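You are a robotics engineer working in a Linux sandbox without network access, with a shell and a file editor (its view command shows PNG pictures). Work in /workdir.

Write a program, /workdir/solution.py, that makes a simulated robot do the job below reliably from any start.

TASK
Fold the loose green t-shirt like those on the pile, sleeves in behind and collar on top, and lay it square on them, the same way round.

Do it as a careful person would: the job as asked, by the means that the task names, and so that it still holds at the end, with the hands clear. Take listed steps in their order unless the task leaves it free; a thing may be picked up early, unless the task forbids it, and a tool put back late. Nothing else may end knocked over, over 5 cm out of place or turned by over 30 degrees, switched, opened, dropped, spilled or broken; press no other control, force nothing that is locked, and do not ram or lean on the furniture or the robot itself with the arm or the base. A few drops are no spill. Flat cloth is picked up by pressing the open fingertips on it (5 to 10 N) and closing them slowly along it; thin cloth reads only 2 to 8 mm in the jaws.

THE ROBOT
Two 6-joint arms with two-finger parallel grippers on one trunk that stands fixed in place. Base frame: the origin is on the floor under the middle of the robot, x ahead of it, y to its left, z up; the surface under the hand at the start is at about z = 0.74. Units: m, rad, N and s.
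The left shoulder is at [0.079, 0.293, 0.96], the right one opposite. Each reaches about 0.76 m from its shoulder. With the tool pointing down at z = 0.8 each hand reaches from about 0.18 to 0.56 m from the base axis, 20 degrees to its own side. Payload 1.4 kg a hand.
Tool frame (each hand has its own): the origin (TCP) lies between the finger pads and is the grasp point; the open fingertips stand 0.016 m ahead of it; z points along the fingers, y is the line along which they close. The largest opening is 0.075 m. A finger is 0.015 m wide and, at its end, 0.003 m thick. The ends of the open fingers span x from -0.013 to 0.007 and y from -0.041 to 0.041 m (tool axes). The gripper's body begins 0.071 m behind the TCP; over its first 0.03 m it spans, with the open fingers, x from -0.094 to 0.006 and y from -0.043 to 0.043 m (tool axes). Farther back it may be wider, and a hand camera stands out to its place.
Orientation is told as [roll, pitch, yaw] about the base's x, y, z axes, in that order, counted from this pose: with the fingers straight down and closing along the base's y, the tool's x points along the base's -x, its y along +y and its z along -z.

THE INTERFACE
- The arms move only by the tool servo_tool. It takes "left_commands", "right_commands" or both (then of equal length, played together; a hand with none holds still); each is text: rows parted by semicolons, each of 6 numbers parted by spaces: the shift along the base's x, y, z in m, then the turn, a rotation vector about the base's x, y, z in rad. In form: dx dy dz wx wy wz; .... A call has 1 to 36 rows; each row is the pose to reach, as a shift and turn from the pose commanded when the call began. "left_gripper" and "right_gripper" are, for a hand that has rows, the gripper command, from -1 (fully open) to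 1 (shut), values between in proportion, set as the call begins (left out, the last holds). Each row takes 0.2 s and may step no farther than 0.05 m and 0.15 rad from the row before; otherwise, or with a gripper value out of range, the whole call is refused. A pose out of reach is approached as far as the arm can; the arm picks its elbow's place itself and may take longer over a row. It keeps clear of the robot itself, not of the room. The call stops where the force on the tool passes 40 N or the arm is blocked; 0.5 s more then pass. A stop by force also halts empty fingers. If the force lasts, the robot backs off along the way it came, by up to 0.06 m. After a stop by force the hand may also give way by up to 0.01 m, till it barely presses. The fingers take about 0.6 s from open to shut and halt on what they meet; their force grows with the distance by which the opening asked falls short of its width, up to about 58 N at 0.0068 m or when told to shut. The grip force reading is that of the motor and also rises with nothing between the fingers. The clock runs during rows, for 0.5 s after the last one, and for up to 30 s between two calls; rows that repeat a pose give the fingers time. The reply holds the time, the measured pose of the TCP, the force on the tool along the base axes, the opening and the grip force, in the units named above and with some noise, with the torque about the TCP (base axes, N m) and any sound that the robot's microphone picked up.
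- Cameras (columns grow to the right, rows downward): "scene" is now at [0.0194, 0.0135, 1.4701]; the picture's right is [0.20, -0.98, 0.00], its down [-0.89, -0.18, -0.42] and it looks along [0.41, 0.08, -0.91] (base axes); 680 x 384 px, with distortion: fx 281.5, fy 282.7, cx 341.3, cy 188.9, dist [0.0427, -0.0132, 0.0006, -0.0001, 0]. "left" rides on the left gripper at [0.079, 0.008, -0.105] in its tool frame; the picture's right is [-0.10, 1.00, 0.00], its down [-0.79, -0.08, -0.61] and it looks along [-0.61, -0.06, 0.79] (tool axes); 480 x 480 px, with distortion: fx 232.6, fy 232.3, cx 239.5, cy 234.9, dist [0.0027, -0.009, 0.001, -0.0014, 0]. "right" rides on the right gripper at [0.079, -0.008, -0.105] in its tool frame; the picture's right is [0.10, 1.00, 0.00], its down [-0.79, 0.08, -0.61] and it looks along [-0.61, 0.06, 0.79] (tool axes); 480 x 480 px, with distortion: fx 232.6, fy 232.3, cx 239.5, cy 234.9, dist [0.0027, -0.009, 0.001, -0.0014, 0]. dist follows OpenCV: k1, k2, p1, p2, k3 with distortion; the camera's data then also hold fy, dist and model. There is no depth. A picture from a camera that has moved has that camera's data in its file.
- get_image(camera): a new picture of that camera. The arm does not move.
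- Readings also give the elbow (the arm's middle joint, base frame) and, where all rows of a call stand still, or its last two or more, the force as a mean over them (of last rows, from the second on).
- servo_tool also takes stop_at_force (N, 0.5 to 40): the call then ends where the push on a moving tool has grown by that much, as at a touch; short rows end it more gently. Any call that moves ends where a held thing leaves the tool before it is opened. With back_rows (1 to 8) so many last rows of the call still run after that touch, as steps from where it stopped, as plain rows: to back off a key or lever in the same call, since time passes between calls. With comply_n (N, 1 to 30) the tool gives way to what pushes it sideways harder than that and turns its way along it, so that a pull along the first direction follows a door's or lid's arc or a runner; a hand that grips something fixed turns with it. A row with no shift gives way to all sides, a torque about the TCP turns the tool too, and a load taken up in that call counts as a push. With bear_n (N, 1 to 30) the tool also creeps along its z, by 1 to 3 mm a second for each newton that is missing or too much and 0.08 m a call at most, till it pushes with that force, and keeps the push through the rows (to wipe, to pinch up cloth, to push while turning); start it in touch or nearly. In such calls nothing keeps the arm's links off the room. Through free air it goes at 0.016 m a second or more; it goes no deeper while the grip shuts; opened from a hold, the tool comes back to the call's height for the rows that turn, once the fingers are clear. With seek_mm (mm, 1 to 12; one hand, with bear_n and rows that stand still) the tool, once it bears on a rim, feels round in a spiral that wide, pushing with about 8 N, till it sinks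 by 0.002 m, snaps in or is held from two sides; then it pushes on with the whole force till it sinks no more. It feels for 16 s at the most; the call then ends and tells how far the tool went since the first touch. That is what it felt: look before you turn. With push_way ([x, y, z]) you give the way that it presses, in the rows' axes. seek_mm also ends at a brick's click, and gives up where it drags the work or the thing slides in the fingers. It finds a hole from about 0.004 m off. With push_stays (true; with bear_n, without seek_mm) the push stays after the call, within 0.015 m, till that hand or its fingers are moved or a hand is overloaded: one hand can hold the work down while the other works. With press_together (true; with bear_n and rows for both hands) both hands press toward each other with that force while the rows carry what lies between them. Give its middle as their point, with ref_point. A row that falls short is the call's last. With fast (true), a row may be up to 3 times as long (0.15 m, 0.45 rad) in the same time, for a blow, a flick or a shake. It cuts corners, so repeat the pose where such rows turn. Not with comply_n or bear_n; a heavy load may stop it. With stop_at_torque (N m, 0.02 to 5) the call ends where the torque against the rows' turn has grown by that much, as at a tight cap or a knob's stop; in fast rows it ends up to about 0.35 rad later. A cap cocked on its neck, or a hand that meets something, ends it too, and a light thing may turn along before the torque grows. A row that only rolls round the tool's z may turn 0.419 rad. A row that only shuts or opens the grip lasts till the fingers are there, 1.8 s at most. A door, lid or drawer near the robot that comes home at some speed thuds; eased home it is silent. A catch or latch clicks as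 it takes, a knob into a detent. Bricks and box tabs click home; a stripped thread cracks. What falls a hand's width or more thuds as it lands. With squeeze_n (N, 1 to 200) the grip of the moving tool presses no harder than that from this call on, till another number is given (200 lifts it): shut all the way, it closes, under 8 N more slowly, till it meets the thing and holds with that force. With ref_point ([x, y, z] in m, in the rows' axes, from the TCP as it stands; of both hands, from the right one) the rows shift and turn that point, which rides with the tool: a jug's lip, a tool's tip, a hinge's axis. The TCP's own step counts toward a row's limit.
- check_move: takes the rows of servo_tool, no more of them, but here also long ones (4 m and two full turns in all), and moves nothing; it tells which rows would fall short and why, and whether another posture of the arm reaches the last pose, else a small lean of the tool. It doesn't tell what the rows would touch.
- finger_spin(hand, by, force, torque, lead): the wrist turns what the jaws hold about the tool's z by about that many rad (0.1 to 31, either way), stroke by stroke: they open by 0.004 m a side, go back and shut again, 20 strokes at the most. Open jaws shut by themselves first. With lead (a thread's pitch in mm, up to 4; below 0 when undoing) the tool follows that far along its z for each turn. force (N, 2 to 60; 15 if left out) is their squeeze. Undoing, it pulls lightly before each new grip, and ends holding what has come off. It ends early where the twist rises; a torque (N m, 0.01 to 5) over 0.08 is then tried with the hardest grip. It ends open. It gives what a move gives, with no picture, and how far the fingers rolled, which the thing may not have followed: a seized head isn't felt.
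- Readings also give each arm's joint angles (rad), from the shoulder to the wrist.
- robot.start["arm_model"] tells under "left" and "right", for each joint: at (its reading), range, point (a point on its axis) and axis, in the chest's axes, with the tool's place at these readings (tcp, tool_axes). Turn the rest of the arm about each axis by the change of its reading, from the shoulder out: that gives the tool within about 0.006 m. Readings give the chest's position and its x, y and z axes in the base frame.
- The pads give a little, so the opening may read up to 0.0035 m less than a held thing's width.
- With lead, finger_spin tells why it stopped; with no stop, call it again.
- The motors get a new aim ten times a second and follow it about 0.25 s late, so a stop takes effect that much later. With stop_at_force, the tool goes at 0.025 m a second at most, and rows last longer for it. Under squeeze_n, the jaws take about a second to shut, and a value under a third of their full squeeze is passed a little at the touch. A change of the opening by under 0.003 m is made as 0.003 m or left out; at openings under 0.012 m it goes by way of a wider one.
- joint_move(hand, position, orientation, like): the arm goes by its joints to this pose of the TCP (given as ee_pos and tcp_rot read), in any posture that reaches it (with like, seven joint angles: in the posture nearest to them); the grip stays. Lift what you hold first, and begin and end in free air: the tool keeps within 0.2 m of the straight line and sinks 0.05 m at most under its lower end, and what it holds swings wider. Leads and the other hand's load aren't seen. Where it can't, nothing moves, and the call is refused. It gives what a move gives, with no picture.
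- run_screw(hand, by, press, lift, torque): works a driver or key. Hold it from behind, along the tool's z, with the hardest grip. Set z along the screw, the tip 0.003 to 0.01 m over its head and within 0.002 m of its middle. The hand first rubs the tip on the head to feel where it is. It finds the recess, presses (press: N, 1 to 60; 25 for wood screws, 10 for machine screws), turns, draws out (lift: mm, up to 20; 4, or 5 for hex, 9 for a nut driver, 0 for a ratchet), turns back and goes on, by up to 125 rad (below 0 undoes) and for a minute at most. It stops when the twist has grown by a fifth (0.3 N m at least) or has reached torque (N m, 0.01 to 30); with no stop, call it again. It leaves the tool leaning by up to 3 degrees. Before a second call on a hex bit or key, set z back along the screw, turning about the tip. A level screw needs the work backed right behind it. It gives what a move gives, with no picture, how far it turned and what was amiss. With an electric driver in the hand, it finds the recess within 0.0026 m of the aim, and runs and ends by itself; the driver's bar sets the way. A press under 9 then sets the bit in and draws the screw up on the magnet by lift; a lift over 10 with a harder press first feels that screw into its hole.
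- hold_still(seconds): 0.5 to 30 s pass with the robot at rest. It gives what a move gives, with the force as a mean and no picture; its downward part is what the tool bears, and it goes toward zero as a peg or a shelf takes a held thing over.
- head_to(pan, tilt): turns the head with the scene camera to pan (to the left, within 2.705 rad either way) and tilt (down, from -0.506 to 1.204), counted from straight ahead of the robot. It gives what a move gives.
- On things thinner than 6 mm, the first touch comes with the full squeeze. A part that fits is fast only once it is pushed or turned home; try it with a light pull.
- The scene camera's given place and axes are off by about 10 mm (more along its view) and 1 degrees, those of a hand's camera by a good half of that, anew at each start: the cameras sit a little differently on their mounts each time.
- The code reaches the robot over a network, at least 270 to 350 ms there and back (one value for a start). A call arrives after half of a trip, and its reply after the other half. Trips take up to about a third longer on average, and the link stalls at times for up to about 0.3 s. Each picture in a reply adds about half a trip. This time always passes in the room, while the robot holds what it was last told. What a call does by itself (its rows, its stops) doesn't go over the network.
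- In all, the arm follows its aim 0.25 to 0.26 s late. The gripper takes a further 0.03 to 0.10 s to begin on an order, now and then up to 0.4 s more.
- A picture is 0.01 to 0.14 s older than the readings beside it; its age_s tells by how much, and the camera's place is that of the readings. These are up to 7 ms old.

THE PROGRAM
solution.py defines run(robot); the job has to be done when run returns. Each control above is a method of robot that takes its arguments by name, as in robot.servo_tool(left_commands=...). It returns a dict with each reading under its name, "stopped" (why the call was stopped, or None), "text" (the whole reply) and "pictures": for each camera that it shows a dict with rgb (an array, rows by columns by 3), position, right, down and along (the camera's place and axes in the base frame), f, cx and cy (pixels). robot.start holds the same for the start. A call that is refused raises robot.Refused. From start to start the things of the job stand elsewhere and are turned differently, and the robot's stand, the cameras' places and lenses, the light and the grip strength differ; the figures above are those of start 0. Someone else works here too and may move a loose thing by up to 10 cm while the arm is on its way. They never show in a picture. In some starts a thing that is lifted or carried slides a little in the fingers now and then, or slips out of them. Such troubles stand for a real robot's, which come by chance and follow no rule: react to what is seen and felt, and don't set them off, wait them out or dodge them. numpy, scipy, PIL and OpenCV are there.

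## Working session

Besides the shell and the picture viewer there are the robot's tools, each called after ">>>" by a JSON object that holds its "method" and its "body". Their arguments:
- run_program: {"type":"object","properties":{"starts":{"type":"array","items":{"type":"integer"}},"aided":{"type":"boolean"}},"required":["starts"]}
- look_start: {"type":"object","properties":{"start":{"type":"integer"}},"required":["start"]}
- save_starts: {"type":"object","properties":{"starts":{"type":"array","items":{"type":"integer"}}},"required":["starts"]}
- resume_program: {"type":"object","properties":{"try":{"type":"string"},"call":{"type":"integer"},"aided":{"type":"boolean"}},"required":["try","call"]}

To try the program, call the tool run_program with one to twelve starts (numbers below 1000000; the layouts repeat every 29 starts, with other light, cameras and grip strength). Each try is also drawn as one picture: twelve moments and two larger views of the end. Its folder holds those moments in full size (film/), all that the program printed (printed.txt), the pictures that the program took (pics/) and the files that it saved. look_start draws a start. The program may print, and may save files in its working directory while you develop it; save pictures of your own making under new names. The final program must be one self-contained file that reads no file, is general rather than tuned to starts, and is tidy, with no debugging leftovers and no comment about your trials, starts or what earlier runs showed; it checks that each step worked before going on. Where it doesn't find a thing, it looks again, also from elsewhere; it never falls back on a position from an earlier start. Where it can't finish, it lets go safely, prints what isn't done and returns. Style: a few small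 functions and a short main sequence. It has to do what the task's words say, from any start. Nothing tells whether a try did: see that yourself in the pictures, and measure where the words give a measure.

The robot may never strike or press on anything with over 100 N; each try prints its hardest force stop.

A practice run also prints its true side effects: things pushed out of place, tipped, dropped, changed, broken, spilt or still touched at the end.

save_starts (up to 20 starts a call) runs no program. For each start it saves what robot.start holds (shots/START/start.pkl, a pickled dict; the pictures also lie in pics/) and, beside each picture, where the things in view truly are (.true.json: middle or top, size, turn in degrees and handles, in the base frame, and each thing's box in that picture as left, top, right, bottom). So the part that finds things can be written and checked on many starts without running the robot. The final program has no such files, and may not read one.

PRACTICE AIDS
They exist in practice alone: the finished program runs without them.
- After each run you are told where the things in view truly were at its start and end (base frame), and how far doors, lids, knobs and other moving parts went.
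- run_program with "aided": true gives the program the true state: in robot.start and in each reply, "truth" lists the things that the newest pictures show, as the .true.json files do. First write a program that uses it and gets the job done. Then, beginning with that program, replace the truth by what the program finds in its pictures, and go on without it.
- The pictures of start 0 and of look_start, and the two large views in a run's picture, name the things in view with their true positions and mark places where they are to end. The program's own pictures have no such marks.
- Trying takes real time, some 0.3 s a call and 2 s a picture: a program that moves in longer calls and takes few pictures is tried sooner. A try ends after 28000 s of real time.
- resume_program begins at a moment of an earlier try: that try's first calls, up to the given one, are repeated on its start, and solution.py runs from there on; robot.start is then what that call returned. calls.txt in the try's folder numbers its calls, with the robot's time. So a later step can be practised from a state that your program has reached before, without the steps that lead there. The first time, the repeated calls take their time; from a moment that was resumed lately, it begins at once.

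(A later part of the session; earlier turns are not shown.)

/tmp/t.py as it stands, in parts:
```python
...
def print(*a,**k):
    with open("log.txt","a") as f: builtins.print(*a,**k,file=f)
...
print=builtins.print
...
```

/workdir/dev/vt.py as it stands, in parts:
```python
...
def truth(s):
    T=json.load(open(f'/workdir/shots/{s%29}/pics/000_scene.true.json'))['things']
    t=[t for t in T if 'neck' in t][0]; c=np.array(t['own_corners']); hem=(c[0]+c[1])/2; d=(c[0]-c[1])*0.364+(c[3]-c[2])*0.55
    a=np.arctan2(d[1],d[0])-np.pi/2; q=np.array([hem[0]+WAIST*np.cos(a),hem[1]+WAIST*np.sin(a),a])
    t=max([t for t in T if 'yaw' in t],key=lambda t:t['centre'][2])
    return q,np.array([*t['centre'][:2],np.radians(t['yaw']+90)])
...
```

```bash
cd /workdir/dev; sed -n 305,378p core.py; cat wid.py; cat fin.py | head -60
```

```text
def green_edges(picture, on_table=False):
    """Viewing rays, in the camera's axes, of the outer edges of all green cloth in a picture.
    With on_table, only those that border on the light table."""
    rgb = cv2.GaussianBlur(picture["rgb"].astype(np.float32), (0, 0), 0.6)
    light = rgb.sum(2)
    rgb = cv2.resize(rgb / np.median(rgb[light > np.percentile(light, 75)], 0) + 0.02, None, fx=3, fy=3)
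    green = (rgb[..., 0] < 0.83 * rgb[..., 1]) & (rgb[..., 2] < 0.95 * rgb[..., 1])
    green = cv2.morphologyEx(green.astype(np.uint8), cv2.MORPH_OPEN, np.ones((5, 5), np.uint8))
    outlines = cv2.findContours(green, cv2.RETR_EXTERNAL, cv2.CHAIN_APPROX_NONE)[0]
    pixels = np.vstack([np.zeros((0, 2), int)] + [c[::4, 0] for c in outlines if cv2.contourArea(c) > 2000])
    if on_table:
        high, low = (near(light, np.ones((7, 7)))[tuple(pixels.T[::-1] // 3)] for near in (cv2.dilate, cv2.erode))
        pixels = pixels[high > np.maximum(0.62 * np.percentile(light, 90), 1.35 * low)]
    if not len(pixels):
        return np.zeros((0, 3))
    lens = np.array([[picture["f"], 0, picture["cx"]], [0, picture["fy"], picture["cy"]], [0, 0, 1]])
    rays = cv2.undistortPoints((pixels[:, None] - 1) / 3, lens, np.array(picture["dist"], float))[:, 0]
    return np.c_[rays, np.ones(len(rays))]


def camera(picture):
    return np.array(picture["position"]), np.array([picture["right"], picture["down"], picture["along"]]).T


def landed(origin, rays, z):
    """Where rays (base axes) come down to height z."""
    return origin + rays * (z - origin[2]) / np.minimum(rays[:, 2:], -0.01)


def wrist_offsets(hand, place, picture, shirt, pile):
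    """The wrist's offsets with which a hand's camera sees the flat shirt where it lies, or None."""
    origin, axes = camera(picture)
    rays = green_edges(picture, on_table=True)[::3] @ axes.T
    rays /= np.linalg.norm(rays, axis=1, keepdims=True)

    def misses(x, rays):
        tip, rot = Arm(hand, x[:3]).actual(*place)
        about = rot @ place[1].T
        eye = tip + about @ (origin - place[0]) + x[3:6]
        points = landed(eye, rays @ about.T, FLAT.z)
        return FLAT.outside(shirt, points) / np.linalg.norm(points - eye, axis=1) - x[6]
    x = np.zeros(7)
    rays = rays[(rays[:, 2] < -0.4) & (PILE.outside(pile, landed(origin, rays, PILE.z)) > 0.06) & (abs(misses(x, rays)) < 0.17)]
    if len(rays) < 50:
        return None
    for scale, stiff in ((0.04, 30), (0.015, 10), (0.006, 2), (0.002, 0.3)):
        def residual(x):
            miss = misses(x, rays) / scale
            return np.r_[np.sign(miss) * np.sqrt(np.log1p(miss ** 2)) * scale, 0.02 * x[:3], 0.3 * stiff * x[3:6], stiff * x[6]]
        x = least_squares(residual, x, max_nfev=12).x
    good = np.mean(abs(misses(x, rays)) < 0.008) > 0.7 and np.linalg.norm(x[3:6]) < 0.035 and abs(x[:3]).max() < 0.2
    return x[:3] if good else None


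class Eye:
    """The head's camera."""
    VIEWS = ((0.0, 1.1), (0.5, 1.15), (-0.7, 1.15), (-0.2, 0.85))

    def __init__(self, robot):
        self.robot, self.mount = robot, np.zeros(6)

    def look(self, view=None):
        if view:
            self.robot.head_to(pan=view[0], tilt=view[1])
        picture = self.robot.get_image(camera="scene")["pictures"]["scene"]
        self.view = picture, green_edges(picture)
        return self.view

    def edges(self, z, view=None, mount=None):
        """Where the edges in a view (else the last) lie, taken to be at height z."""
        picture, rays = view or self.view
        mount = self.mount if mount is None else mount
"""wid.py run starts: measured edges (left/right v) of the cloth after every step, in the fitted pose's axes"""
import sys,re,ast,glob,numpy as np; sys.path.insert(0,'/workdir/dev'); import core,vt
from rect import loadpic
def entries(d):
    L=open(d+'/log.txt').read().split('\n'); F=sorted(f for f in glob.glob(d+'/pics/*_scene.png') if not f.endswith('000_scene.png')); k=0; out=[]
    for i,l in enumerate(L):
        m=re.match(r'\d+ (\w+) (\S*)',l)
        if m and m[1]=="get_i":
            j=i+1; t=None; fits=[]
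            while j<len(L) and L[j].startswith('   '):
                if L[j].startswith('   truth'): t=ast.literal_eval(L[j][9:])
                f=re.match(r"   fit \['(\w+)'\] \[\s*(\S+)\s+(\S+)\s*\] (\S+) seen (\S+)",L[j])
                if f: fits.append((f[1],np.array([float(f[2]),float(f[3]),np.radians(float(f[4]))]),float(f[5])))
                j+=1
            out.append(dict(file=F[k] if k<len(F) else None,where=m[2],truth=t,fits=fits,prev=L[i-1])); k+=1
    return out
def eye_of(d):
    E=entries(d); e=core.Eye(vt.Fake([x['file'] for x in E[:5]])); e.survey(); return e,E
if __name__=='__main__':
  for s in sys.argv[2:]:
    d=f'/workdir/runs/{int(sys.argv[1]):03d}_start{s}'; e,E=eye_of(d)
    for x in E[5:]:
        if not x['fits'] or x['fits'][0][0] not in('STRIP',) or 'moved' in x['where']: continue
        name,p,seen=x['fits'][0]; pic=loadpic(x['file']); P=core.own_axes(p,e.edges(0.747,(pic,core.green_edges(pic))))
        P=P[(abs(P[:,1])<0.17)&(abs(P[:,0])<0.3)]; row=''
        for u in (-0.22,-0.12,0,0.1,0.18):
            q=P[abs(P[:,0]-u)<0.01,1]; a,b=(np.median(q[q>0]) if (q>0).any() else np.nan),(np.median(q[q<0]) if (q<0).any() else np.nan)
            row+='| %3.0f %4.0f =%3.0f '%(a*1000,b*1000,(a-b)*1000)
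        t=x['truth']; o=lambda q:'%4.0f'%(core.own_axes(p,np.array([q]))[0,1]*1000); c=t['own_corners']
        print(f'{s:>3} {np.degrees(p[2]):3.0f} {seen:4}',row,'neck',o(t['neck']),'hem',o(c[0]),o(c[1]),'slv',o(c[3]),o(c[2]),'top %2.0f'%((t['top_z']-.74)*1000))
"""fin.py run starts... : the end state in the pile's axes: head view, top view with the pile's outline (red), side view"""
import sys,glob,re,ast; sys.path.insert(0,'/workdir/dev')
from rect import *
import core,vt
def pileview(f,pile,z,res=0.001,half=0.17):
    p=loadpic(f); n=int(2*half/res); g=half-(np.arange(n)+.5)*res; U,V=np.meshgrid(g,g,indexing='ij')
    P=core.spot(pile,U,V,z).reshape(-1,3); A=np.array([p['right'],p['down'],p['along']]); C=(P-p['position'])@A.T; C[:,2]=np.maximum(C[:,2],1e-3)
    K=np.array([[p['f'],0,p['cx']],[0,p['fy'],p['cy']],[0,0,1]]); px=cv2.projectPoints(C,np.zeros(3),np.zeros(3),K,np.array(p['dist'],float))[0].reshape(n,n,2).astype(np.float32)
    return cv2.remap(p['rgb'],px[...,0],px[...,1],cv2.INTER_CUBIC)
G=lambda im:(255*(im/255.)**0.65).astype(np.uint8)
def mask(im):
    r=cv2.GaussianBlur(im.astype(np.float32),(0,0),1); L=r.sum(2); r=r/np.median(r[L>np.percentile(L,85)],0)+0.02
    m=((r[...,0]<0.85*r[...,1])&(r[...,2]<0.97*r[...,1])).astype(np.uint8); m=cv2.morphologyEx(m,cv2.MORPH_OPEN,np.ones((5,5),np.uint8))
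    return max(cv2.findContours(m,cv2.RETR_EXTERNAL,cv2.CHAIN_APPROX_NONE)[0],key=cv2.contourArea)
def last_truth(d):
    t=[l for l in open(d+'/log.txt') if l.startswith('   truth')]
    return ast.literal_eval(t[-1][9:])
if __name__=='__main__':
  run=int(sys.argv[1]); tiles=[]
  for s in sys.argv[2:]:
    d=f'/workdir/runs/{run:03d}_start{s}'; q,pile=vt.truth(int(s)); t=last_truth(d)
    o=lambda p:np.r_[core.own_axes(pile,np.array([p]))[0],p[2]-0.781]*1000
    f=lambda p:'(%4.0f %4.0f %3.0f)'%tuple(o(p))
    print(f'{s:>3} c',f(t['centre']),'top',round((t['top_z']-.781)*1000),'neck',f(t['neck']),'hem',f(t['own_corners'][0]),f(t['own_corners'][1]),'slv',f(t['own_corners'][3]),f(t['own_corners'][2]),t['lies_open'])
    H=[h for h in sorted(glob.glob(d+'/pics/*_right.png')) if not h.endswith('000_right.png')]; S=sorted(glob.glob(d+'/pics/*_scene.png'))[-1]
    ims=[G(pileview(S,pile,0.79,0.34/320))]
    if len(H)>=3:
        c=mask(pileview(H[0],pile,0.768,0.34/320,0.25)); x,y,w,h=cv2.boundingRect(c); mid=np.array([x+w/2,y+h/2])
        sh=(235-mid)*0.34/320; pl=np.r_[core.spot(pile,sh[1],sh[0],0)[:2],pile[2]]
        c=mask(pileview(H[0],pl,0.768,0.34/320)); a=G(pileview(H[-2],pl,0.79,0.34/320)); cv2.polylines(a,[c],True,(255,0,0),1)
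        ims+=[a,cv2.resize(G(loadpic(H[-1])['rgb'][:400,40:440]),(320,320),interpolation=cv2.INTER_AREA)]
    else: ims+=[ims[0]*0]*2
    ims=[cv2.resize(i,(320,320)) for i in ims]
    cv2.putText(ims[0],s,(5,315),0,0.6,(255,0,0),2); tiles.append(np.hstack(ims))
  if len(tiles)%2: tiles.append(tiles[0]*0)
  cv2.imwrite('/workdir/dev/m.png',np.vstack([np.hstack(tiles[i:i+2]) for i in range(0,len(tiles),2)])[:,:,::-1])
```

```bash
cd /workdir/runs; grep -l "hover/withdraw\|hover/find" */log.txt 2>/dev/null | head -30; echo; grep -h "fit \['HALF_DONE'\]" 03[6-9]*/log.txt | awk '{print}' | sort -k4 | head -60; cd ../dev; python3 - <<'E'
import vt,numpy as np
T=np.array([np.r_[vt.truth(n)] for n in range(29)])
print(T.min(0).round(3),T.max(0).round(3))
E
cat vt.py; cat pchk.py
```

```text
018_start0/log.txt
018_start19/log.txt
018_start2/log.txt
020_start6/log.txt
022_start9/log.txt
024_start9/log.txt
025_start9/log.txt
026_start19/log.txt
026_start9/log.txt
028_start19/log.txt
028_start9/log.txt
038_start127/log.txt

   fit ['HALF_DONE'] [0.435  0.1383] 84.4 seen 0.99
   fit ['HALF_DONE'] [0.434  0.1391] 87.2 seen 0.83
   fit ['HALF_DONE'] [0.441  0.1437] 84.1 seen 0.86
   fit ['HALF_DONE'] [0.428  0.1443] 86.1 seen 1.0
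   fit ['HALF_DONE'] [0.4263 0.1305] 86.5 seen 0.78
   fit ['HALF_DONE'] [0.4433 0.1361] 83.3 seen 0.81
   fit ['HALF_DONE'] [0.4375 0.1365] 84.7 seen 0.94
   fit ['HALF_DONE'] [0.4453 0.1369] 84.2 seen 0.98
   fit ['HALF_DONE'] [0.4285 0.137 ] 83.1 seen 0.98
   fit ['HALF_DONE'] [0.4282 0.1373] 82.2 seen 0.92
   fit ['HALF_DONE'] [0.4372 0.1384] 85.2 seen 0.97
   fit ['HALF_DONE'] [0.4381 0.1387] 83.5 seen 0.78
   fit ['HALF_DONE'] [0.4294 0.1389] 82.3 seen 0.99
   fit ['HALF_DONE'] [0.4396 0.1389] 83.1 seen 0.97
   fit ['HALF_DONE'] [0.4415 0.1392] 84.5 seen 0.99
   fit ['HALF_DONE'] [0.4365 0.1403] 84.1 seen 0.98
   fit ['HALF_DONE'] [0.4437 0.1403] 84.6 seen 0.94
   fit ['HALF_DONE'] [0.4346 0.1404] 85.7 seen 1.0
   fit ['HALF_DONE'] [0.4348 0.1406] 83.4 seen 0.93
   fit ['HALF_DONE'] [0.4406 0.1408] 84.2 seen 0.91
   fit ['HALF_DONE'] [0.4374 0.1411] 84.5 seen 1.0
   fit ['HALF_DONE'] [0.4322 0.1414] 84.0 seen 0.98
   fit ['HALF_DONE'] [0.4413 0.1418] 85.2 seen 0.96
   fit ['HALF_DONE'] [0.4422 0.1419] 85.0 seen 0.92
   fit ['HALF_DONE'] [0.4391 0.142 ] 84.3 seen 0.98
   fit ['HALF_DONE'] [0.4394 0.1421] 84.0 seen 0.98
   fit ['HALF_DONE'] [0.4488 0.1422] 84.2 seen 0.77
   fit ['HALF_DONE'] [0.4393 0.1427] 83.7 seen 0.91
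   fit ['HALF_DONE'] [0.4386 0.1429] 84.5 seen 0.92
   fit ['HALF_DONE'] [0.4332 0.1431] 85.5 seen 1.0
   fit ['HALF_DONE'] [0.4428 0.1433] 84.8 seen 0.93
   fit ['HALF_DONE'] [0.4303 0.1434] 84.6 seen 0.99
   fit ['HALF_DONE'] [0.4417 0.1438] 84.6 seen 0.94
   fit ['HALF_DONE'] [0.4374 0.1446] 83.3 seen 0.99
   fit ['HALF_DONE'] [0.4342 0.1447] 83.8 seen 0.96
   fit ['HALF_DONE'] [0.4347 0.1447] 85.3 seen 0.85
   fit ['HALF_DONE'] [0.4419 0.1451] 83.7 seen 0.84
   fit ['HALF_DONE'] [0.4363 0.1473] 85.5 seen 1.0
   fit ['HALF_DONE'] [0.4332 0.1476] 83.5 seen 0.98
   fit ['HALF_DONE'] [0.437 0.148] 83.8 seen 0.95
   fit ['HALF_DONE'] [0.4371 0.1511] 82.6 seen 0.88
   fit ['HALF_DONE'] [0.4387 0.1604] 84.0 seen 0.89
   fit ['HALF_DONE'] [0.4352 0.161 ] 85.6 seen 0.95
   fit ['HALF_DONE'] [0.4384 0.1617] 85.0 seen 0.95
   fit ['HALF_DONE'] [0.4288 0.1646] 86.4 seen 0.68
   fit ['HALF_DONE'] [0.4335 0.1834] 84.6 seen 0.98
   fit ['HALF_DONE'] [0.4394 0.185 ] 83.2 seen 0.85
   fit ['HALF_DONE'] [0.4333 0.1864] 85.9 seen 1.0
[ 0.433 -0.071 -0.168  0.274 -0.545 -0.367] [ 0.543  0.174  0.219  0.472 -0.288  0.593]
import sys,glob,json,time; sys.path.insert(0,'/workdir/dev')
from core import *
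from rect import loadpic
def truth(s):
    T=json.load(open(f'/workdir/shots/{s%29}/pics/000_scene.true.json'))['things']
    t=[t for t in T if 'neck' in t][0]; c=np.array(t['own_corners']); hem=(c[0]+c[1])/2; d=(c[0]-c[1])*0.364+(c[3]-c[2])*0.55
    a=np.arctan2(d[1],d[0])-np.pi/2; q=np.array([hem[0]+WAIST*np.cos(a),hem[1]+WAIST*np.sin(a),a])
    t=max([t for t in T if 'yaw' in t],key=lambda t:t['centre'][2])
    return q,np.array([*t['centre'][:2],np.radians(t['yaw']+90)])
class Fake:
    def __init__(s,fs): s.fs=list(fs)
    def head_to(s,**k): pass
    def get_image(s,camera):
        if s.fs: s.p=loadpic(s.fs.pop(0))
        return {"pictures":{"scene":s.p}}
if __name__=='__main__':
  for s in (0,4,6,9,11,12,13,14,18,19,21,26):
    e=Eye(Fake([f'/workdir/runs/015_start{s}/pics/00{k}_scene.png' for k in (9,7,3,5)])); t=time.time()
    sh,pl=e.survey(); t=time.time()-t; q,qp=truth(s); f=lambda d:(d*[1000,1000,57.3]).round(1)
    t1=time.time(); r=PILE.fit(e.edges(PILE.z),pl); r2=FLAT.fit(e.edges(FLAT.z),sh)
    print(s,f(sh-q),f(pl-qp),round(r[1],2),round(r2[1],2),round(t,2),round(time.time()-t1,2))
import sys,glob,pickle,os,numpy as np; sys.path.insert(0,'/workdir/dev'); import core,wid,re
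from core import *
from rect import loadpic
from multiprocessing import Pool
def one(d):
    e,E=wid.eye_of(d); k=[i for i,x in enumerate(E) if x['where']=='fold_onto_pile'][-1]
    p=[f[1] for x in E[:k] for f in x['fits'] if f[0]=='PILE'][-1]; out=[]
    for x in (E[k],E[k+1]):
        pic=loadpic(x['file']); out.append(e.edges(PILE.z,(pic,green_edges(pic))))
    return d[-12:],p,*out
if not os.path.exists('/workdir/dev/pchk.pkl'):
    D=sorted(sum([glob.glob(f'/workdir/runs/{int(r):03d}_*') for r in sys.argv[1:]],[]))
    with Pool(4) as p: pickle.dump(p.map(one,D),open('/workdir/dev/pchk.pkl','wb'))
rng=np.random.default_rng(0)
for d,p,P,F in pickle.load(open('/workdir/dev/pchk.pkl','rb')):
    f,seen=PILE.fit(P,p); r=[]
    for k in range(4):
        a=rng.uniform(0,6.28); g=p+np.r_[np.cos(a),np.sin(a),0]*rng.uniform(0.025,0.1); f2,s2=PILE.fit(P,g); r.append('%.2f>%.2f:%2.0f'%(PILE.seen(g,P),s2,np.linalg.norm(f2[:2]-p[:2])*1000))
    print(d,'%.2f %.2f'%(PILE.seen(p,P),seen),((f-p)*[1000,1000,57]).round(),*r)
```

```bash
cd /workdir/runs; cat 038_start127/log.txt | cut -c1-210 | head -120; ls 038_start127; cat 038_start127/printed.txt
```

```text
start -1
1 servo withdraw t=3.9  | l n15 [0.27  0.551 0.92 ] e[0 1 0] w[0 0 0] F[-1.9, -2.7, -0.8] gap 0.075 | r n15 [ 0.249 -0.619  0.951] e[-1  1  1] w[0 0 0] F[-1.7, 3.5, -0.9] gap 0.075
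2 head_ survey t=5.4 
3 get_i survey t=None 
4 head_ survey t=7.7 
5 get_i survey t=None 
6 head_ survey t=10.5 
7 get_i survey t=None 
8 head_ survey t=12.8 
9 get_i survey t=None 
   fit ['FLAT'] [0.4789 0.0703] 5.8 seen 1.0
10 get_i survey/find t=None 
   fit ['FLAT'] [0.4745 0.0643] 5.2 seen 1.0
   fit ['PILE'] [ 0.3292 -0.3739] 34.5 seen 1.0
11 servo calibrate t=19.2  | l n20 [0.449 0.353 0.92 ] e[-1 -1  0] w[0 0 1] F[0.8, -1.1, 0.5] gap 0.075 | r n20 [0.45  0.074 0.921] e[-1  0  1] w[0 0 0] F[-1.5, -1.1, -0.2] gap 0.075
12 get_iH calibrate t=None 
   note left [ 0.7 -2.4 -0.7]
13 get_iH calibrate t=None 
   note right [-1.1 -1.2  0.9]
14 servo calibrate t=24.6  | l n15 [0.3   0.264 0.92 ] e[0 0 0] w[ 0  0 -1] F[2.4, 0.3, -0.2] gap 0.075 | r n15 [ 0.3   -0.135  0.919] e[ 0  1 -1] w[ 0  0 -1] F[1.8, 2.4, 1.0] gap 0.075
15 get_iH calibrate t=None 
   note left [ 0.4 -1.6 -0.2]
16 get_iH calibrate t=None 
   note right [-0.6  0.1 -0.3]
17 servo calibrate t=30.2  | l n17 [0.45  0.075 0.921] e[0 0 1] w[0 0 0] F[-2.8, 1.2, -1.1] gap 0.075 | r n17 [ 0.45  -0.207  0.92 ] e[ 0 -1  0] w[ 0 -1  0] F[-2.9, -0.2, -0.7] gap 0.075
18 get_iH calibrate t=None 
   note left [ 0.4 -2.4  0.5]
19 get_iH calibrate t=None 
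   note right [-1.3  1.3  1.4]
20 servo turn_shirt/slide/hover t=35.6  | l n15 [0.632 0.23  0.776] e[1 1 1] w[0 0 1] F[0.6, -0.1, 0.8] gap 0.0029 | r n15 [ 0.289 -0.091  0.776] e[2 0 1] w[0 0 1] F[0.3, 0.0, 0.8] gap 0.0029
21 get_i turn_shirt/slide/hover/moved t=None 
22 servo turn_shirt/slide/press t=37.9  | l n4 [0.631 0.229 0.751] e[ 0  0 -1] w[0 0 0] F[0.2, -0.1, 1.5] gap 0.0029 | r n4 [ 0.287 -0.091  0.752] e[0 0 0] w[0 0 0] F[0.5, 0.3, 1.0] gap 0.0029
23 servo turn_shirt/slide/press/stay t=40.5  | l n6 [0.633 0.229 0.744] e[ 2  0 -7] w[0 0 0] F[1.9, 0.5, 8.7] gap 0.0019 | r n6 [ 0.287 -0.091  0.743] e[ 0  0 -9] w[0 0 0] F[2.0, -0.6, 5.8] gap 0.0017
24 servo turn_shirt/slide t=48.0  | l n33 [0.332 0.328 0.739] e[13 -1 -4] w[-1 -4  0] F[2.6, 1.7, 7.9] gap 0.0019 | r n33 [ 0.607 -0.076  0.746] e[0 2 2] w[ 1  0 -1] F[-6.0, -1.4, 4.9] gap 0.0021
25 servo turn_shirt/withdraw t=51.8  | l n14 [0.25  0.549 0.917] e[-14   2  -3] w[3 2 0] F[-2.0, -2.6, -1.3] gap 0.0021 | r n14 [ 0.281 -0.33   0.894] e[ 1  0 -6] w[0 0 1] F[1.4, 0.8, 0.0] gap 0.0021
26 get_i turn_shirt/find t=None 
   fit ['FLAT'] [0.477  0.1338] 85.2 seen 1.0
27 servo fold_side/hover t=55.8  | l n12 [0.395 0.329 0.775] e[-1  0  1] w[0 0 0] F[-1.1, -0.5, 0.3] gap 0.0645 | r n12 [ 0.362 -0.076  0.778] e[-1 -3  2] w[ 0  0 -1] F[-0.1, -0.4, 0.7] gap 0.0651
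28 get_i fold_side/hover/moved t=None 
29 servo fold_side/pinch/press t=58.0  | l n4 [0.396 0.329 0.75 ] e[0 0 0] w[0 0 0] F[0.5, 0.1, 1.3] gap 0.0645 | r n4 [ 0.363 -0.072  0.752] e[1 0 0] w[0 0 0] F[-0.3, -0.7, 0.6] gap 0.0651
30 servo fold_side/pinch/press/stay t=60.0  | l n6 [0.397 0.329 0.738] e[  1  -1 -12] w[0 0 0] F[-3.1, 1.7, 11.9] gap 0.0645 | r n6 [ 0.363 -0.072  0.742] e[  0   0 -10] w[0 0 0] F[0.1, -0.6, 10.6] gap 0.0649
31 servo fold_side/pinch/stay t=65.9  | l n1 [0.397 0.325 0.738] e[ 0 -3  0] w[-1  0  0] F[-1.9, 0.4, 8.6] gap 0.0063 | r n1 [ 0.362 -0.075  0.742] e[-1 -3  0] w[-1  0  0] F[0.1, 1.6, 9.8] gap 0.0073
32 servo fold_side t=69.4  | l n13 [0.557 0.322 0.931] e[-4  1 -7] w[0 1 0] F[2.7, -0.4, 0.8] gap 0.0042 | r n13 [ 0.513 -0.087  0.906] e[ 1  5 -5] w[1 0 0] F[-0.8, 0.5, -1.1] gap 0.0044
33 servo fold_side t=73.8  | l n17 [0.38  0.337 0.754] e[3 0 2] w[ 1 -1  1] F[1.0, -0.5, -0.7] gap 0.0042 | r n17 [ 0.345 -0.074  0.753] e[ 3  3 -1] w[ 1 -1  1] F[2.1, 2.1, 0.5] gap 0.0044
34 servo fold_side/stay t=75.0  | l n1 [0.38  0.337 0.754] e[1 1 0] w[0 0 0] F[0.4, -0.5, -0.8] gap 0.026 | r n1 [ 0.342 -0.077  0.753] e[-2 -3  0] w[-1  1  0] F[1.4, 0.3, -0.2] gap 0.0265
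35 servo fold_side/withdraw t=78.5  | l n13 [0.265 0.551 0.921] e[0 4 1] w[1 0 0] F[-2.0, -1.9, -1.2] gap 0.026 | r n13 [ 0.28  -0.332  0.901] e[ 1 -2  1] w[0 1 0] F[-0.3, -0.4, -1.3] gap 0.0265
36 get_i find t=None 
   fit ['HALF_DONE'] [0.4372 0.1384] 85.2 seen 0.97
37 servo fold_side/hover t=82.6  | l n13 [0.545 0.317 0.776] e[-1 -1  3] w[-1  0  0] F[-4.1, -0.5, 0.5] gap 0.0651 | r n13 [ 0.508 -0.085  0.778] e[-1  0  2] w[0 0 0] F[-4.1, -2.5, 0.6] gap 0.0645
38 get_i fold_side/hover/moved t=None 
39 servo fold_side/pinch/press t=84.8  | l n4 [0.547 0.318 0.75 ] e[ 1  0 -1] w[0 0 0] F[-4.2, -1.3, 0.4] gap 0.0651 | r n4 [ 0.51  -0.084  0.753] e[0 1 0] w[0 0 0] F[-4.7, -3.6, 0.8] gap 0.0645
40 servo fold_side/pinch/press/stay t=86.9  | l n6 [0.547 0.318 0.738] e[  0   0 -11] w[0 0 0] F[-0.8, 1.6, 8.4] gap 0.0651 | r n6 [ 0.51  -0.084  0.742] e[  1  -1 -10] w[0 0 0] F[2.5, 2.2, 8.3] gap 0.0645
41 servo fold_side/pinch/stay t=92.8  | l n1 [0.547 0.314 0.738] e[ 0 -3  0] w[-1  0  0] F[-1.2, 1.0, 10.5] gap 0.0038 | r n1 [ 0.51  -0.086  0.742] e[ 0 -1 -1] w[-1  0  0] F[-3.3, -1.4, 8.0] gap 0.0044
42 servo fold_side t=96.5  | l n14 [0.382 0.339 0.931] e[ 0  1 -8] w[0 0 0] F[1.6, 0.2, 0.1] gap 0.0038 | r n14 [ 0.359 -0.073  0.902] e[ 0  4 -8] w[1 0 0] F[1.4, 0.4, 0.1] gap 0.0044
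43 servo fold_side t=100.6  | l n16 [0.541 0.325 0.755] e[-1  1  2] w[0 0 0] F[-4.6, -1.6, 0.3] gap 0.0038 | r n16 [ 0.504 -0.089  0.757] e[-1  1  3] w[1 0 0] F[-4.1, -1.6, 0.1] gap 0.0044
44 servo fold_side/stay t=102.0  | l n1 [0.542 0.326 0.754] e[1 1 0] w[0 0 0] F[-3.4, -0.9, 0.6] gap 0.0269 | r n1 [ 0.503 -0.091  0.756] e[-1 -2 -1] w[-1  0  0] F[1.8, 2.2, 0.2] gap 0.0265
45 servo fold_side/withdraw t=105.4  | l n13 [0.266 0.549 0.919] e[ 1  2 -1] w[1 0 0] F[2.9, 2.1, -0.3] gap 0.0269 | r n13 [ 0.28  -0.331  0.9  ] e[ 1 -1  0] w[0 0 0] F[0.0, 0.1, -0.9] gap 0.0265
46 get_i find t=None 
   fit ['STRIP'] [0.4529 0.1399] 84.9 seen 0.98
47 servo slide/hover t=109.9  | l n12 [0.457 0.293 0.775] e[-1 -2  1] w[0 0 0] F[-0.4, 0.5, 1.0] gap 0.0748 | r n12 [ 0.446 -0.049  0.778] e[0 0 2] w[ 0  0 -1] F[-1.4, -1.4, 2.1] gap 0.0748
48 get_i slide/hover/moved t=None 
49 servo slide/press t=112.1  | l n4 [0.458 0.295 0.755] e[-1  0  1] w[0 0 0] F[-2.4, 0.9, 0.1] gap 0.0748 | r n4 [ 0.447 -0.049  0.755] e[ 0  0 -1] w[0 0 0] F[1.4, 1.6, 0.0] gap 0.0748
50 servo slide/press/stay t=114.2  | l n6 [0.458 0.295 0.743] e[  0   0 -12] w[0 0 0] F[-1.1, -0.8, 3.2] gap 0.0748 | r n6 [ 0.447 -0.049  0.745] e[  0   0 -10] w[0 0 0] F[-0.8, 0.2, 3.4] gap 0.0745
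51 servo slide t=119.2  | l n20 [0.592 0.151 0.749] e[-1  4  4] w[0 0 1] F[-2.9, 1.7, 6.7] gap 0.0745 | r n20 [ 0.284 -0.025  0.745] e[ 5 -2  0] w[ 0 -1  1] F[1.0, -1.9, 4.7] gap 0.0745
52 servo withdraw t=123.7  | l n18 [0.267 0.545 0.915] e[ 2 -2 -5] w[0 0 0] F[-0.9, -2.0, -1.4] gap 0.0748 | r n18 [ 0.244 -0.622  0.949] e[-5  1 -1] w[1 0 0] F[-1.8, 3.3, -1.0] gap 0.0748
53 get_i find t=None 
   fit ['STRIP'] [0.4562 0.0733] 28.8 seen 1.0
   fit ['PILE'] [ 0.3292 -0.3738] 34.3 seen 1.0
   note push [ 0.329 -0.374  0.599] [ 0.047  0.118 -0.355] to [ 0.324 -0.246  0.244] u -0.05 -1.0
54 servo bring_in_reach/push_pile t=127.5  | r n10 [ 0.365 -0.518  0.78 ] e[-1  1  0] w[0 0 0] F[0.1, 0.9, 1.0] gap 0.0748
55 servo bring_in_reach/push_pile t=132.3  | r n20 [ 0.303 -0.37   0.748] e[ 1 -3 -3] w[0 0 0] F[2.1, -1.8, -1.3] gap 0.0745
56 servo bring_in_reach/push_pile t=134.6  | r n7 [ 0.309 -0.393  0.901] e[0 3 1] w[ 0  0 -1] F[-0.3, -0.3, -1.0] gap 0.0748
57 servo bring_in_reach/push_pile/withdraw t=137.3  | l n9 [0.265 0.545 0.92 ] e[ 0 -2 -1] w[0 0 0] F[-1.9, -2.1, -0.6] gap 0.0748 | r n9 [ 0.25  -0.624  0.951] e[ 2 -1  1] w[0 0 0] F[-2.4, 4.9, -1.7] gap 0.074
58 get_i bring_in_reach/push_pile/find t=None 
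   fit ['PILE'] [ 0.3115 -0.2576] 12.2 seen 1.0
59 head_ fold_onto_pile t=139.6 
60 get_i fold_onto_pile t=None 
61 servo fold_onto_pile/hover t=145.1  | l n20 [0.429 0.127 0.774] e[-1  0  1] w[1 0 0] F[-0.5, 0.0, 1.3] gap 0.0647 | r n20 [0.483 0.021 0.778] e[-3  1  2] w[0 0 0] F[-4.7, -2.5, -0.2] gap 0.0647
62 get_i fold_onto_pile/hover/moved t=None 
63 servo fold_onto_pile/hover/withdraw t=150.7  | l n20 [0.267 0.547 0.919] e[ 2  0 -1] w[ 0 -1  0] F[-1.9, -2.1, -0.8] gap 0.0647 | r n20 [ 0.281 -0.33   0.898] e[ 2  0 -2] w[0 0 0] F[2.9, 0.5, 0.8] gap 0.0647
64 get_i fold_onto_pile/hover/find t=None 
   fit ['STRIP'] [0.4552 0.0728] 28.8 seen 1.0
65 servo fold_onto_pile/hover t=156.2  | l n20 [0.427 0.128 0.774] e[-2  1  1] w[1 1 1] F[0.4, -1.0, 1.9] gap 0.0647 | r n20 [0.485 0.019 0.779] e[0 0 3] w[0 0 0] F[0.6, -0.3, -0.4] gap 0.0647
66 servo fold_onto_pile/pinch/press t=158.0  | l n4 [0.428 0.126 0.754] e[-1  0 -1] w[0 0 0] F[0.3, -0.1, 1.2] gap 0.0647 | r n4 [0.486 0.019 0.757] e[ 1 -1  0] w[0 0 0] F[0.4, -0.1, 1.1] gap 0.0647
67 servo fold_onto_pile/pinch/press/stay t=160.0  | l n6 [0.432 0.12  0.746] e[ 4 -6 -8] w[-2 -1 -1] F[-2.8, 0.5, 8.6] gap 0.0647 | r n6 [0.486 0.021 0.747] e[  0   2 -11] w[0 0 0] F[-4.6, -2.9, 8.7] gap 0.0647
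68 servo fold_onto_pile/pinch/stay t=165.9  | l n1 [0.437 0.117 0.746] e[ 5 -4  0] w[-1 -1  0] F[-2.2, 0.3, 9.2] gap 0.0082 | r n1 [0.485 0.026 0.746] e[-1  5 -1] w[2 0 0] F[-2.8, -1.6, 8.9] gap 0.0063
69 servo fold_onto_pile t=167.4  | l n3 [0.425 0.124 0.767] e[ -9   7 -10] w[2 2 0] F[-0.2, 0.2, -2.2] gap 0.008 | r n3 [0.48  0.024 0.767] e[  1  -6 -13] w[-3 -1 -1] F[4.4, 2.0, -1.1] gap 0.0063
70 servo fold_onto_pile t=172.3  | l n20 [ 0.409 -0.184  1.042] e[0 2 2] w[0 0 1] F[-1.8, 2.9, -1.7] gap 0.0078 | r n20 [ 0.425 -0.299  1.042] e[ 1 -2  0] w[-1  0  0] F[-1.3, 0.7, 0.2] gap 0.0063
71 get_i fold_onto_pile t=None 
72 servo fold_onto_pile t=178.1  | l n22 [ 0.219 -0.223  0.808] e[ 4 -8  7] w[-2 -1  0] F[-1.4, 0.5, 3.8] gap 0.0076 | r n22 [ 0.236 -0.346  0.804] e[1 2 2] w[ 1 -1  0] F[-1.4, 1.0, 0.2] gap 0.0063
73 servo fold_onto_pile/stay t=179.3  | l n1 [ 0.217 -0.222  0.808] e[-1  1 -1] w[0 1 0] F[-0.4, 0.9, 2.6] gap 0.0265 | r n1 [ 0.235 -0.347  0.804] e[ 0 -1  0] w[0 0 0] F[-0.7, 1.2, 0.7] gap 0.0262
74 servo withdraw t=185.1  | l n24 [0.264 0.552 0.914] e[-1  6 -6] w[-1  1  0] F[-1.3, -2.1, -0.3] gap 0.0265 | r n24 [ 0.248 -0.624  0.95 ] e[0 0 0] w[ 0  0 -1] F[-0.9, 2.3, -0.5] gap 0.0262
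75 get_i  t=None 
   note push [ 0.312 -0.258  0.213] [-0.03  -0.114  0.341] to [ 0.327 -0.374  0.555] u -0.014 -1.0
76 servo put_back/push_pile t=190.0  | r n17 [ 0.268 -0.122  0.781] e[-1  2  0] w[0 0 1] F[0.3, -0.2, 1.2] gap 0.0745
77 servo put_back/push_pile t=194.9  | r n20 [ 0.258 -0.289  0.752] e[0 1 1] w[ 1 -1  0] F[0.4, 2.5, 1.6] gap 0.0743
78 servo put_back/push_pile t=197.2  | r n7 [ 0.241 -0.266  0.9  ] e[-1 -2  0] w[-1  0  0] F[-1.3, -0.4, -1.0] gap 0.0745
79 servo put_back/push_pile/withdraw t=200.3  | l n11 [0.263 0.545 0.919] e[-2 -1 -2] w[0 0 0] F[-0.6, 0.8, -0.4] gap 0.0265 | r n11 [ 0.25  -0.626  0.95 ] e[ 2 -3 -1] w[-1  0  0] F[-2.1, 3.0, -1.5] gap 0.0745
80 get_i put_back/push_pile/find t=None 
   fit ['PILE'] [ 0.3381 -0.3994] 30.7 seen 0.8
calls.txt
film
film.png
log.txt
pics
printed.txt
solution.py
```

```bash
cd /workdir/runs; for d in 028_start9 028_start19 026_start19 020_start6 018_start0 018_start2; do echo == $d; grep -n -B4 -A4 "hover/withdraw" $d/log.txt | grep -v "truth\|pile\|>>" | cut -c1-150 | head -14;  grep "fit \['FLAT" $d/log.txt | head -5; done
```

```text
== 028_start9
119-   fit ['STRIP'] [0.4545 0.0456] 28.7 seen 1.0
   fit ['FLAT'] [0.4573 0.0696] 6.5 seen 1.0
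   fit ['FLAT'] [0.4501 0.0668] 6.3 seen 1.0
   fit ['FLAT'] [0.4801 0.1372] 84.2 seen 1.0
== 028_start19
125-   fit ['STRIP'] [0.4559 0.02  ] 31.3 seen 0.9
   fit ['FLAT'] [0.4212 0.065 ] 2.0 seen 1.0
   fit ['FLAT'] [0.4413 0.0647] 2.4 seen 1.0
   fit ['FLAT'] [0.4705 0.0922] 71.1 seen 0.63
== 026_start19
86-   fit ['STRIP'] [0.4532 0.0334] 31.8 seen 0.95
   fit ['FLAT'] [0.4212 0.0651] 2.1 seen 1.0
   fit ['FLAT'] [0.4416 0.0647] 2.3 seen 1.0
   fit ['FLAT'] [0.4939 0.1026] 76.5 seen 0.82
== 020_start6
68-42 servo slide/hover t=88.8  | l n12 [0.471 0.302 0.78 ] e[-2  0  5] w[0 0 0] F[-1.2, -0.4, 0.3] gap 0.0016 | r n12 [ 0.369 -0.045  0.778] e[ 1 -2 
69-43 get_i slide/hover/moved t=None 
71-   fit ['STRIP'] [0.396  0.1502] 75.6 seen 0.52
72:44 servo slide/hover/withdraw t=93.1  | l n12 [0.27  0.55  0.921] e[0 0 1] w[0 0 0] F[-1.7, -2.1, -0.3] gap 0.0016 | r n12 [ 0.28  -0.329  0.897] e
73-45 get_i slide/hover/find t=None 
75-   fit ['STRIP'] [0.4234 0.1383] 72.9 seen 0.57
76-46 servo slide/hover t=97.2  | l n12 [0.475 0.301 0.774] e[ 2  0 -1] w[ 0  0 -1] F[-1.4, -0.2, 0.6] gap 0.0016 | r n12 [ 0.365 -0.045  0.776] e[-2 
77-47 get_i slide/hover/moved t=None 
79-   fit ['STRIP'] [0.3962 0.1502] 75.6 seen 0.52
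80:48 servo slide/hover/withdraw t=101.4  | l n12 [0.27  0.548 0.919] e[ 0 -3 -1] w[1 0 0] F[-2.0, -1.2, -0.7] gap 0.0016 | r n12 [ 0.281 -0.327  0.89
81-49 get_i slide/hover/find t=None 
83-   fit ['STRIP'] [0.4233 0.1383] 72.8 seen 0.58
84-50 servo slide/hover t=105.5  | l n12 [0.47  0.3   0.776] e[-3 -1  1] w[-1  0  0] F[-0.2, -0.3, 0.4] gap 0.0016 | r n12 [ 0.368 -0.044  0.778] e[ 0
85-51 get_i slide/hover/moved t=None 
   fit ['FLAT'] [0.4619 0.0641] 12.8 seen 1.0
   fit ['FLAT'] [0.4718 0.0356] 12.6 seen 1.0
   fit ['FLAT'] [0.4719 0.0352] 12.6 seen 0.84
   fit ['FLAT'] [0.4405 0.1242] 74.9 seen 0.89
   fit ['FLAT'] [0.4402 0.1237] 74.9 seen 0.81
== 018_start0
86-   fit ['STRIP'] [0.4671 0.0327] 19.9 seen 0.62
90-   fit ['STRIP'] [0.4678 0.0318] 19.8 seen 0.62
   fit ['FLAT'] [0.4296 0.0536] 4.4 seen 0.72
   fit ['FLAT'] [0.4394 0.0406] 2.9 seen 1.0
   fit ['FLAT'] [0.4394 0.0395] 3.0 seen 0.88
   fit ['FLAT'] [0.4747 0.1048] 81.0 seen 0.61
   fit ['FLAT'] [0.475  0.1045] 81.1 seen 0.61
== 018_start2
59-38 servo slide/hover t=92.7  | l n13 [0.421 0.261 0.779] e[ 0 -3  4] w[0 0 0] F[-0.9, -1.3, 0.1] gap 0.0016 | r n13 [ 0.459 -0.012  0.774] e[-1  0 
60-39 get_i slide/hover/moved t=None 
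62-   fit ['STRIP'] [0.4429 0.1434] 76.8 seen 0.76
63:40 servo slide/hover/withdraw t=96.8  | l n13 [0.272 0.553 0.918] e[ 2  3 -2] w[0 0 0] F[-2.2, -2.1, -0.5] gap 0.0016 | r n13 [ 0.28  -0.329  0.898
64-41 get_i slide/hover/find t=None 
66-   fit ['STRIP'] [0.4403 0.1255] 77.0 seen 0.78
67-42 servo slide/hover t=100.8  | l n13 [0.42  0.263 0.775] e[-1  0  0] w[0 0 0] F[-0.1, 0.3, 1.2] gap 0.0016 | r n13 [ 0.458 -0.012  0.78 ] e[-2  0 
68-43 get_i slide/hover/moved t=None 
70-   fit ['STRIP'] [0.4429 0.1436] 76.8 seen 0.77
71:44 servo slide/hover/withdraw t=104.9  | l n13 [0.268 0.55  0.92 ] e[-2  0  0] w[0 0 1] F[-0.6, -0.3, 0.0] gap 0.0016 | r n13 [ 0.282 -0.333  0.896
72-45 get_i slide/hover/find t=None 
74-   fit ['STRIP'] [0.4401 0.1251] 77.0 seen 0.78
75-46 servo slide/hover t=109.1  | l n13 [0.422 0.261 0.776] e[ 2 -2  1] w[0 0 0] F[0.6, 0.6, 0.8] gap 0.0016 | r n13 [ 0.461 -0.012  0.776] e[1 0 1] 
76-47 get_i slide/hover/moved t=None 
   fit ['FLAT'] [0.4764 0.1672] 9.1 seen 1.0
   fit ['FLAT'] [0.4659 0.1727] 10.1 seen 1.0
   fit ['FLAT'] [0.4659 0.1707] 10.1 seen 0.8
   fit ['FLAT'] [0.4698 0.1198] 78.5 seen 0.77
   fit ['FLAT'] [0.47   0.1197] 78.6 seen 0.73
```

```bash
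cd /workdir/runs; for d in 022_start9 024_start9 025_start9 026_start9 028_start9 028_start19 026_start19 018_start19; do echo == $d; grep "hover/withdraw\|   fit" $d/log.txt | cut -c1-70 | grep -B2 -A1 "hover/withdraw" | head -9; done; ls | sed 's/_.*//' | sort | uniq -c | tr '\n' ' '
```

```text
== 022_start9
   fit ['STRIP'] [0.4423 0.036 ] 28.0 seen 0.61
   fit ['PILE'] [ 0.3148 -0.2963] -4.3 seen 1.0
50 servo fold_onto_pile/hover/withdraw t=116.7  | l n20 [0.27  0.551 0
   fit ['STRIP'] [0.4596 0.0448] 27.6 seen 0.6
54 servo fold_onto_pile/hover/withdraw t=127.6  | l n20 [0.271 0.549 0
   fit ['STRIP'] [0.4588 0.0445] 27.6 seen 0.61
58 servo fold_onto_pile/hover/withdraw t=138.4  | l n20 [0.273 0.549 0
   fit ['STRIP'] [0.4588 0.0445] 27.7 seen 0.61
== 024_start9
   fit ['STRIP'] [0.4603 0.0459] 29.4 seen 0.95
   fit ['PILE'] [ 0.3146 -0.2967] -4.3 seen 1.0
47 servo fold_onto_pile/hover/withdraw t=116.2  | l n20 [0.271 0.549 0
   fit ['STRIP'] [0.4605 0.0461] 29.4 seen 0.95
== 025_start9
   fit ['STRIP'] [0.4594 0.0471] 30.4 seen 0.95
   fit ['PILE'] [ 0.3151 -0.2965] -4.1 seen 1.0
47 servo fold_onto_pile/hover/withdraw t=106.8  | l n20 [0.271 0.549 0
   fit ['STRIP'] [0.4594 0.0471] 30.3 seen 0.96
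== 026_start9
   fit ['STRIP'] [0.459  0.0439] 29.5 seen 0.99
   fit ['PILE'] [ 0.315  -0.2966] -4.1 seen 1.0
49 servo fold_onto_pile/hover/withdraw t=112.0  | l n20 [0.271 0.549 0
   fit ['STRIP'] [0.4581 0.0436] 29.5 seen 1.0
== 028_start9
   fit ['STRIP'] [0.4557 0.0462] 28.7 seen 1.0
   fit ['PILE'] [ 0.3146 -0.2964] -4.2 seen 1.0
58 servo fold_onto_pile/hover/withdraw t=130.5  | l n20 [0.277 0.537 0
   fit ['STRIP'] [0.4545 0.0456] 28.7 seen 1.0
== 028_start19
   fit ['PILE'] [ 0.377  -0.4121] -20.9 seen 1.0
   fit ['PILE'] [ 0.4157 -0.3034] -18.2 seen 1.0
63 servo fold_onto_pile/hover/withdraw t=144.8  | l n20 [0.254 0.566 0
   fit ['STRIP'] [0.4559 0.02  ] 31.3 seen 0.9
== 026_start19
   fit ['PILE'] [ 0.3774 -0.4124] -20.9 seen 1.0
   fit ['PILE'] [ 0.4274 -0.2914] -20.3 seen 1.0
56 servo fold_onto_pile/hover/withdraw t=127.8  | l n20 [0.272 0.549 0
   fit ['STRIP'] [0.4532 0.0334] 31.8 seen 0.95
== 018_start19
   fit ['HALF_DONE'] [0.4191 0.1356] 80.6 seen 0.73
   fit ['HALF_DONE'] [0.4166 0.1356] 77.3 seen 0.68
30 servo fold_side/hover/withdraw t=63.3  | l n13 [0.27  0.55  0.919] 
   fit ['HALF_DONE'] [0.4186 0.1359] 79.9 seen 0.72
      1 002       1 004       1 005       1 006       1 007       2 008       1 009       6 010       1 011       1 012       1 013       1 014      12 015       1 016       4 017       6 018      12 019      12 020       1 021      12 022       1 023      12 024      12 025      12 026       6 027      12 028      12 030       1 031       1 032      12 033       1 034       1 035      12 036      12 037      12 038      12 039 
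```

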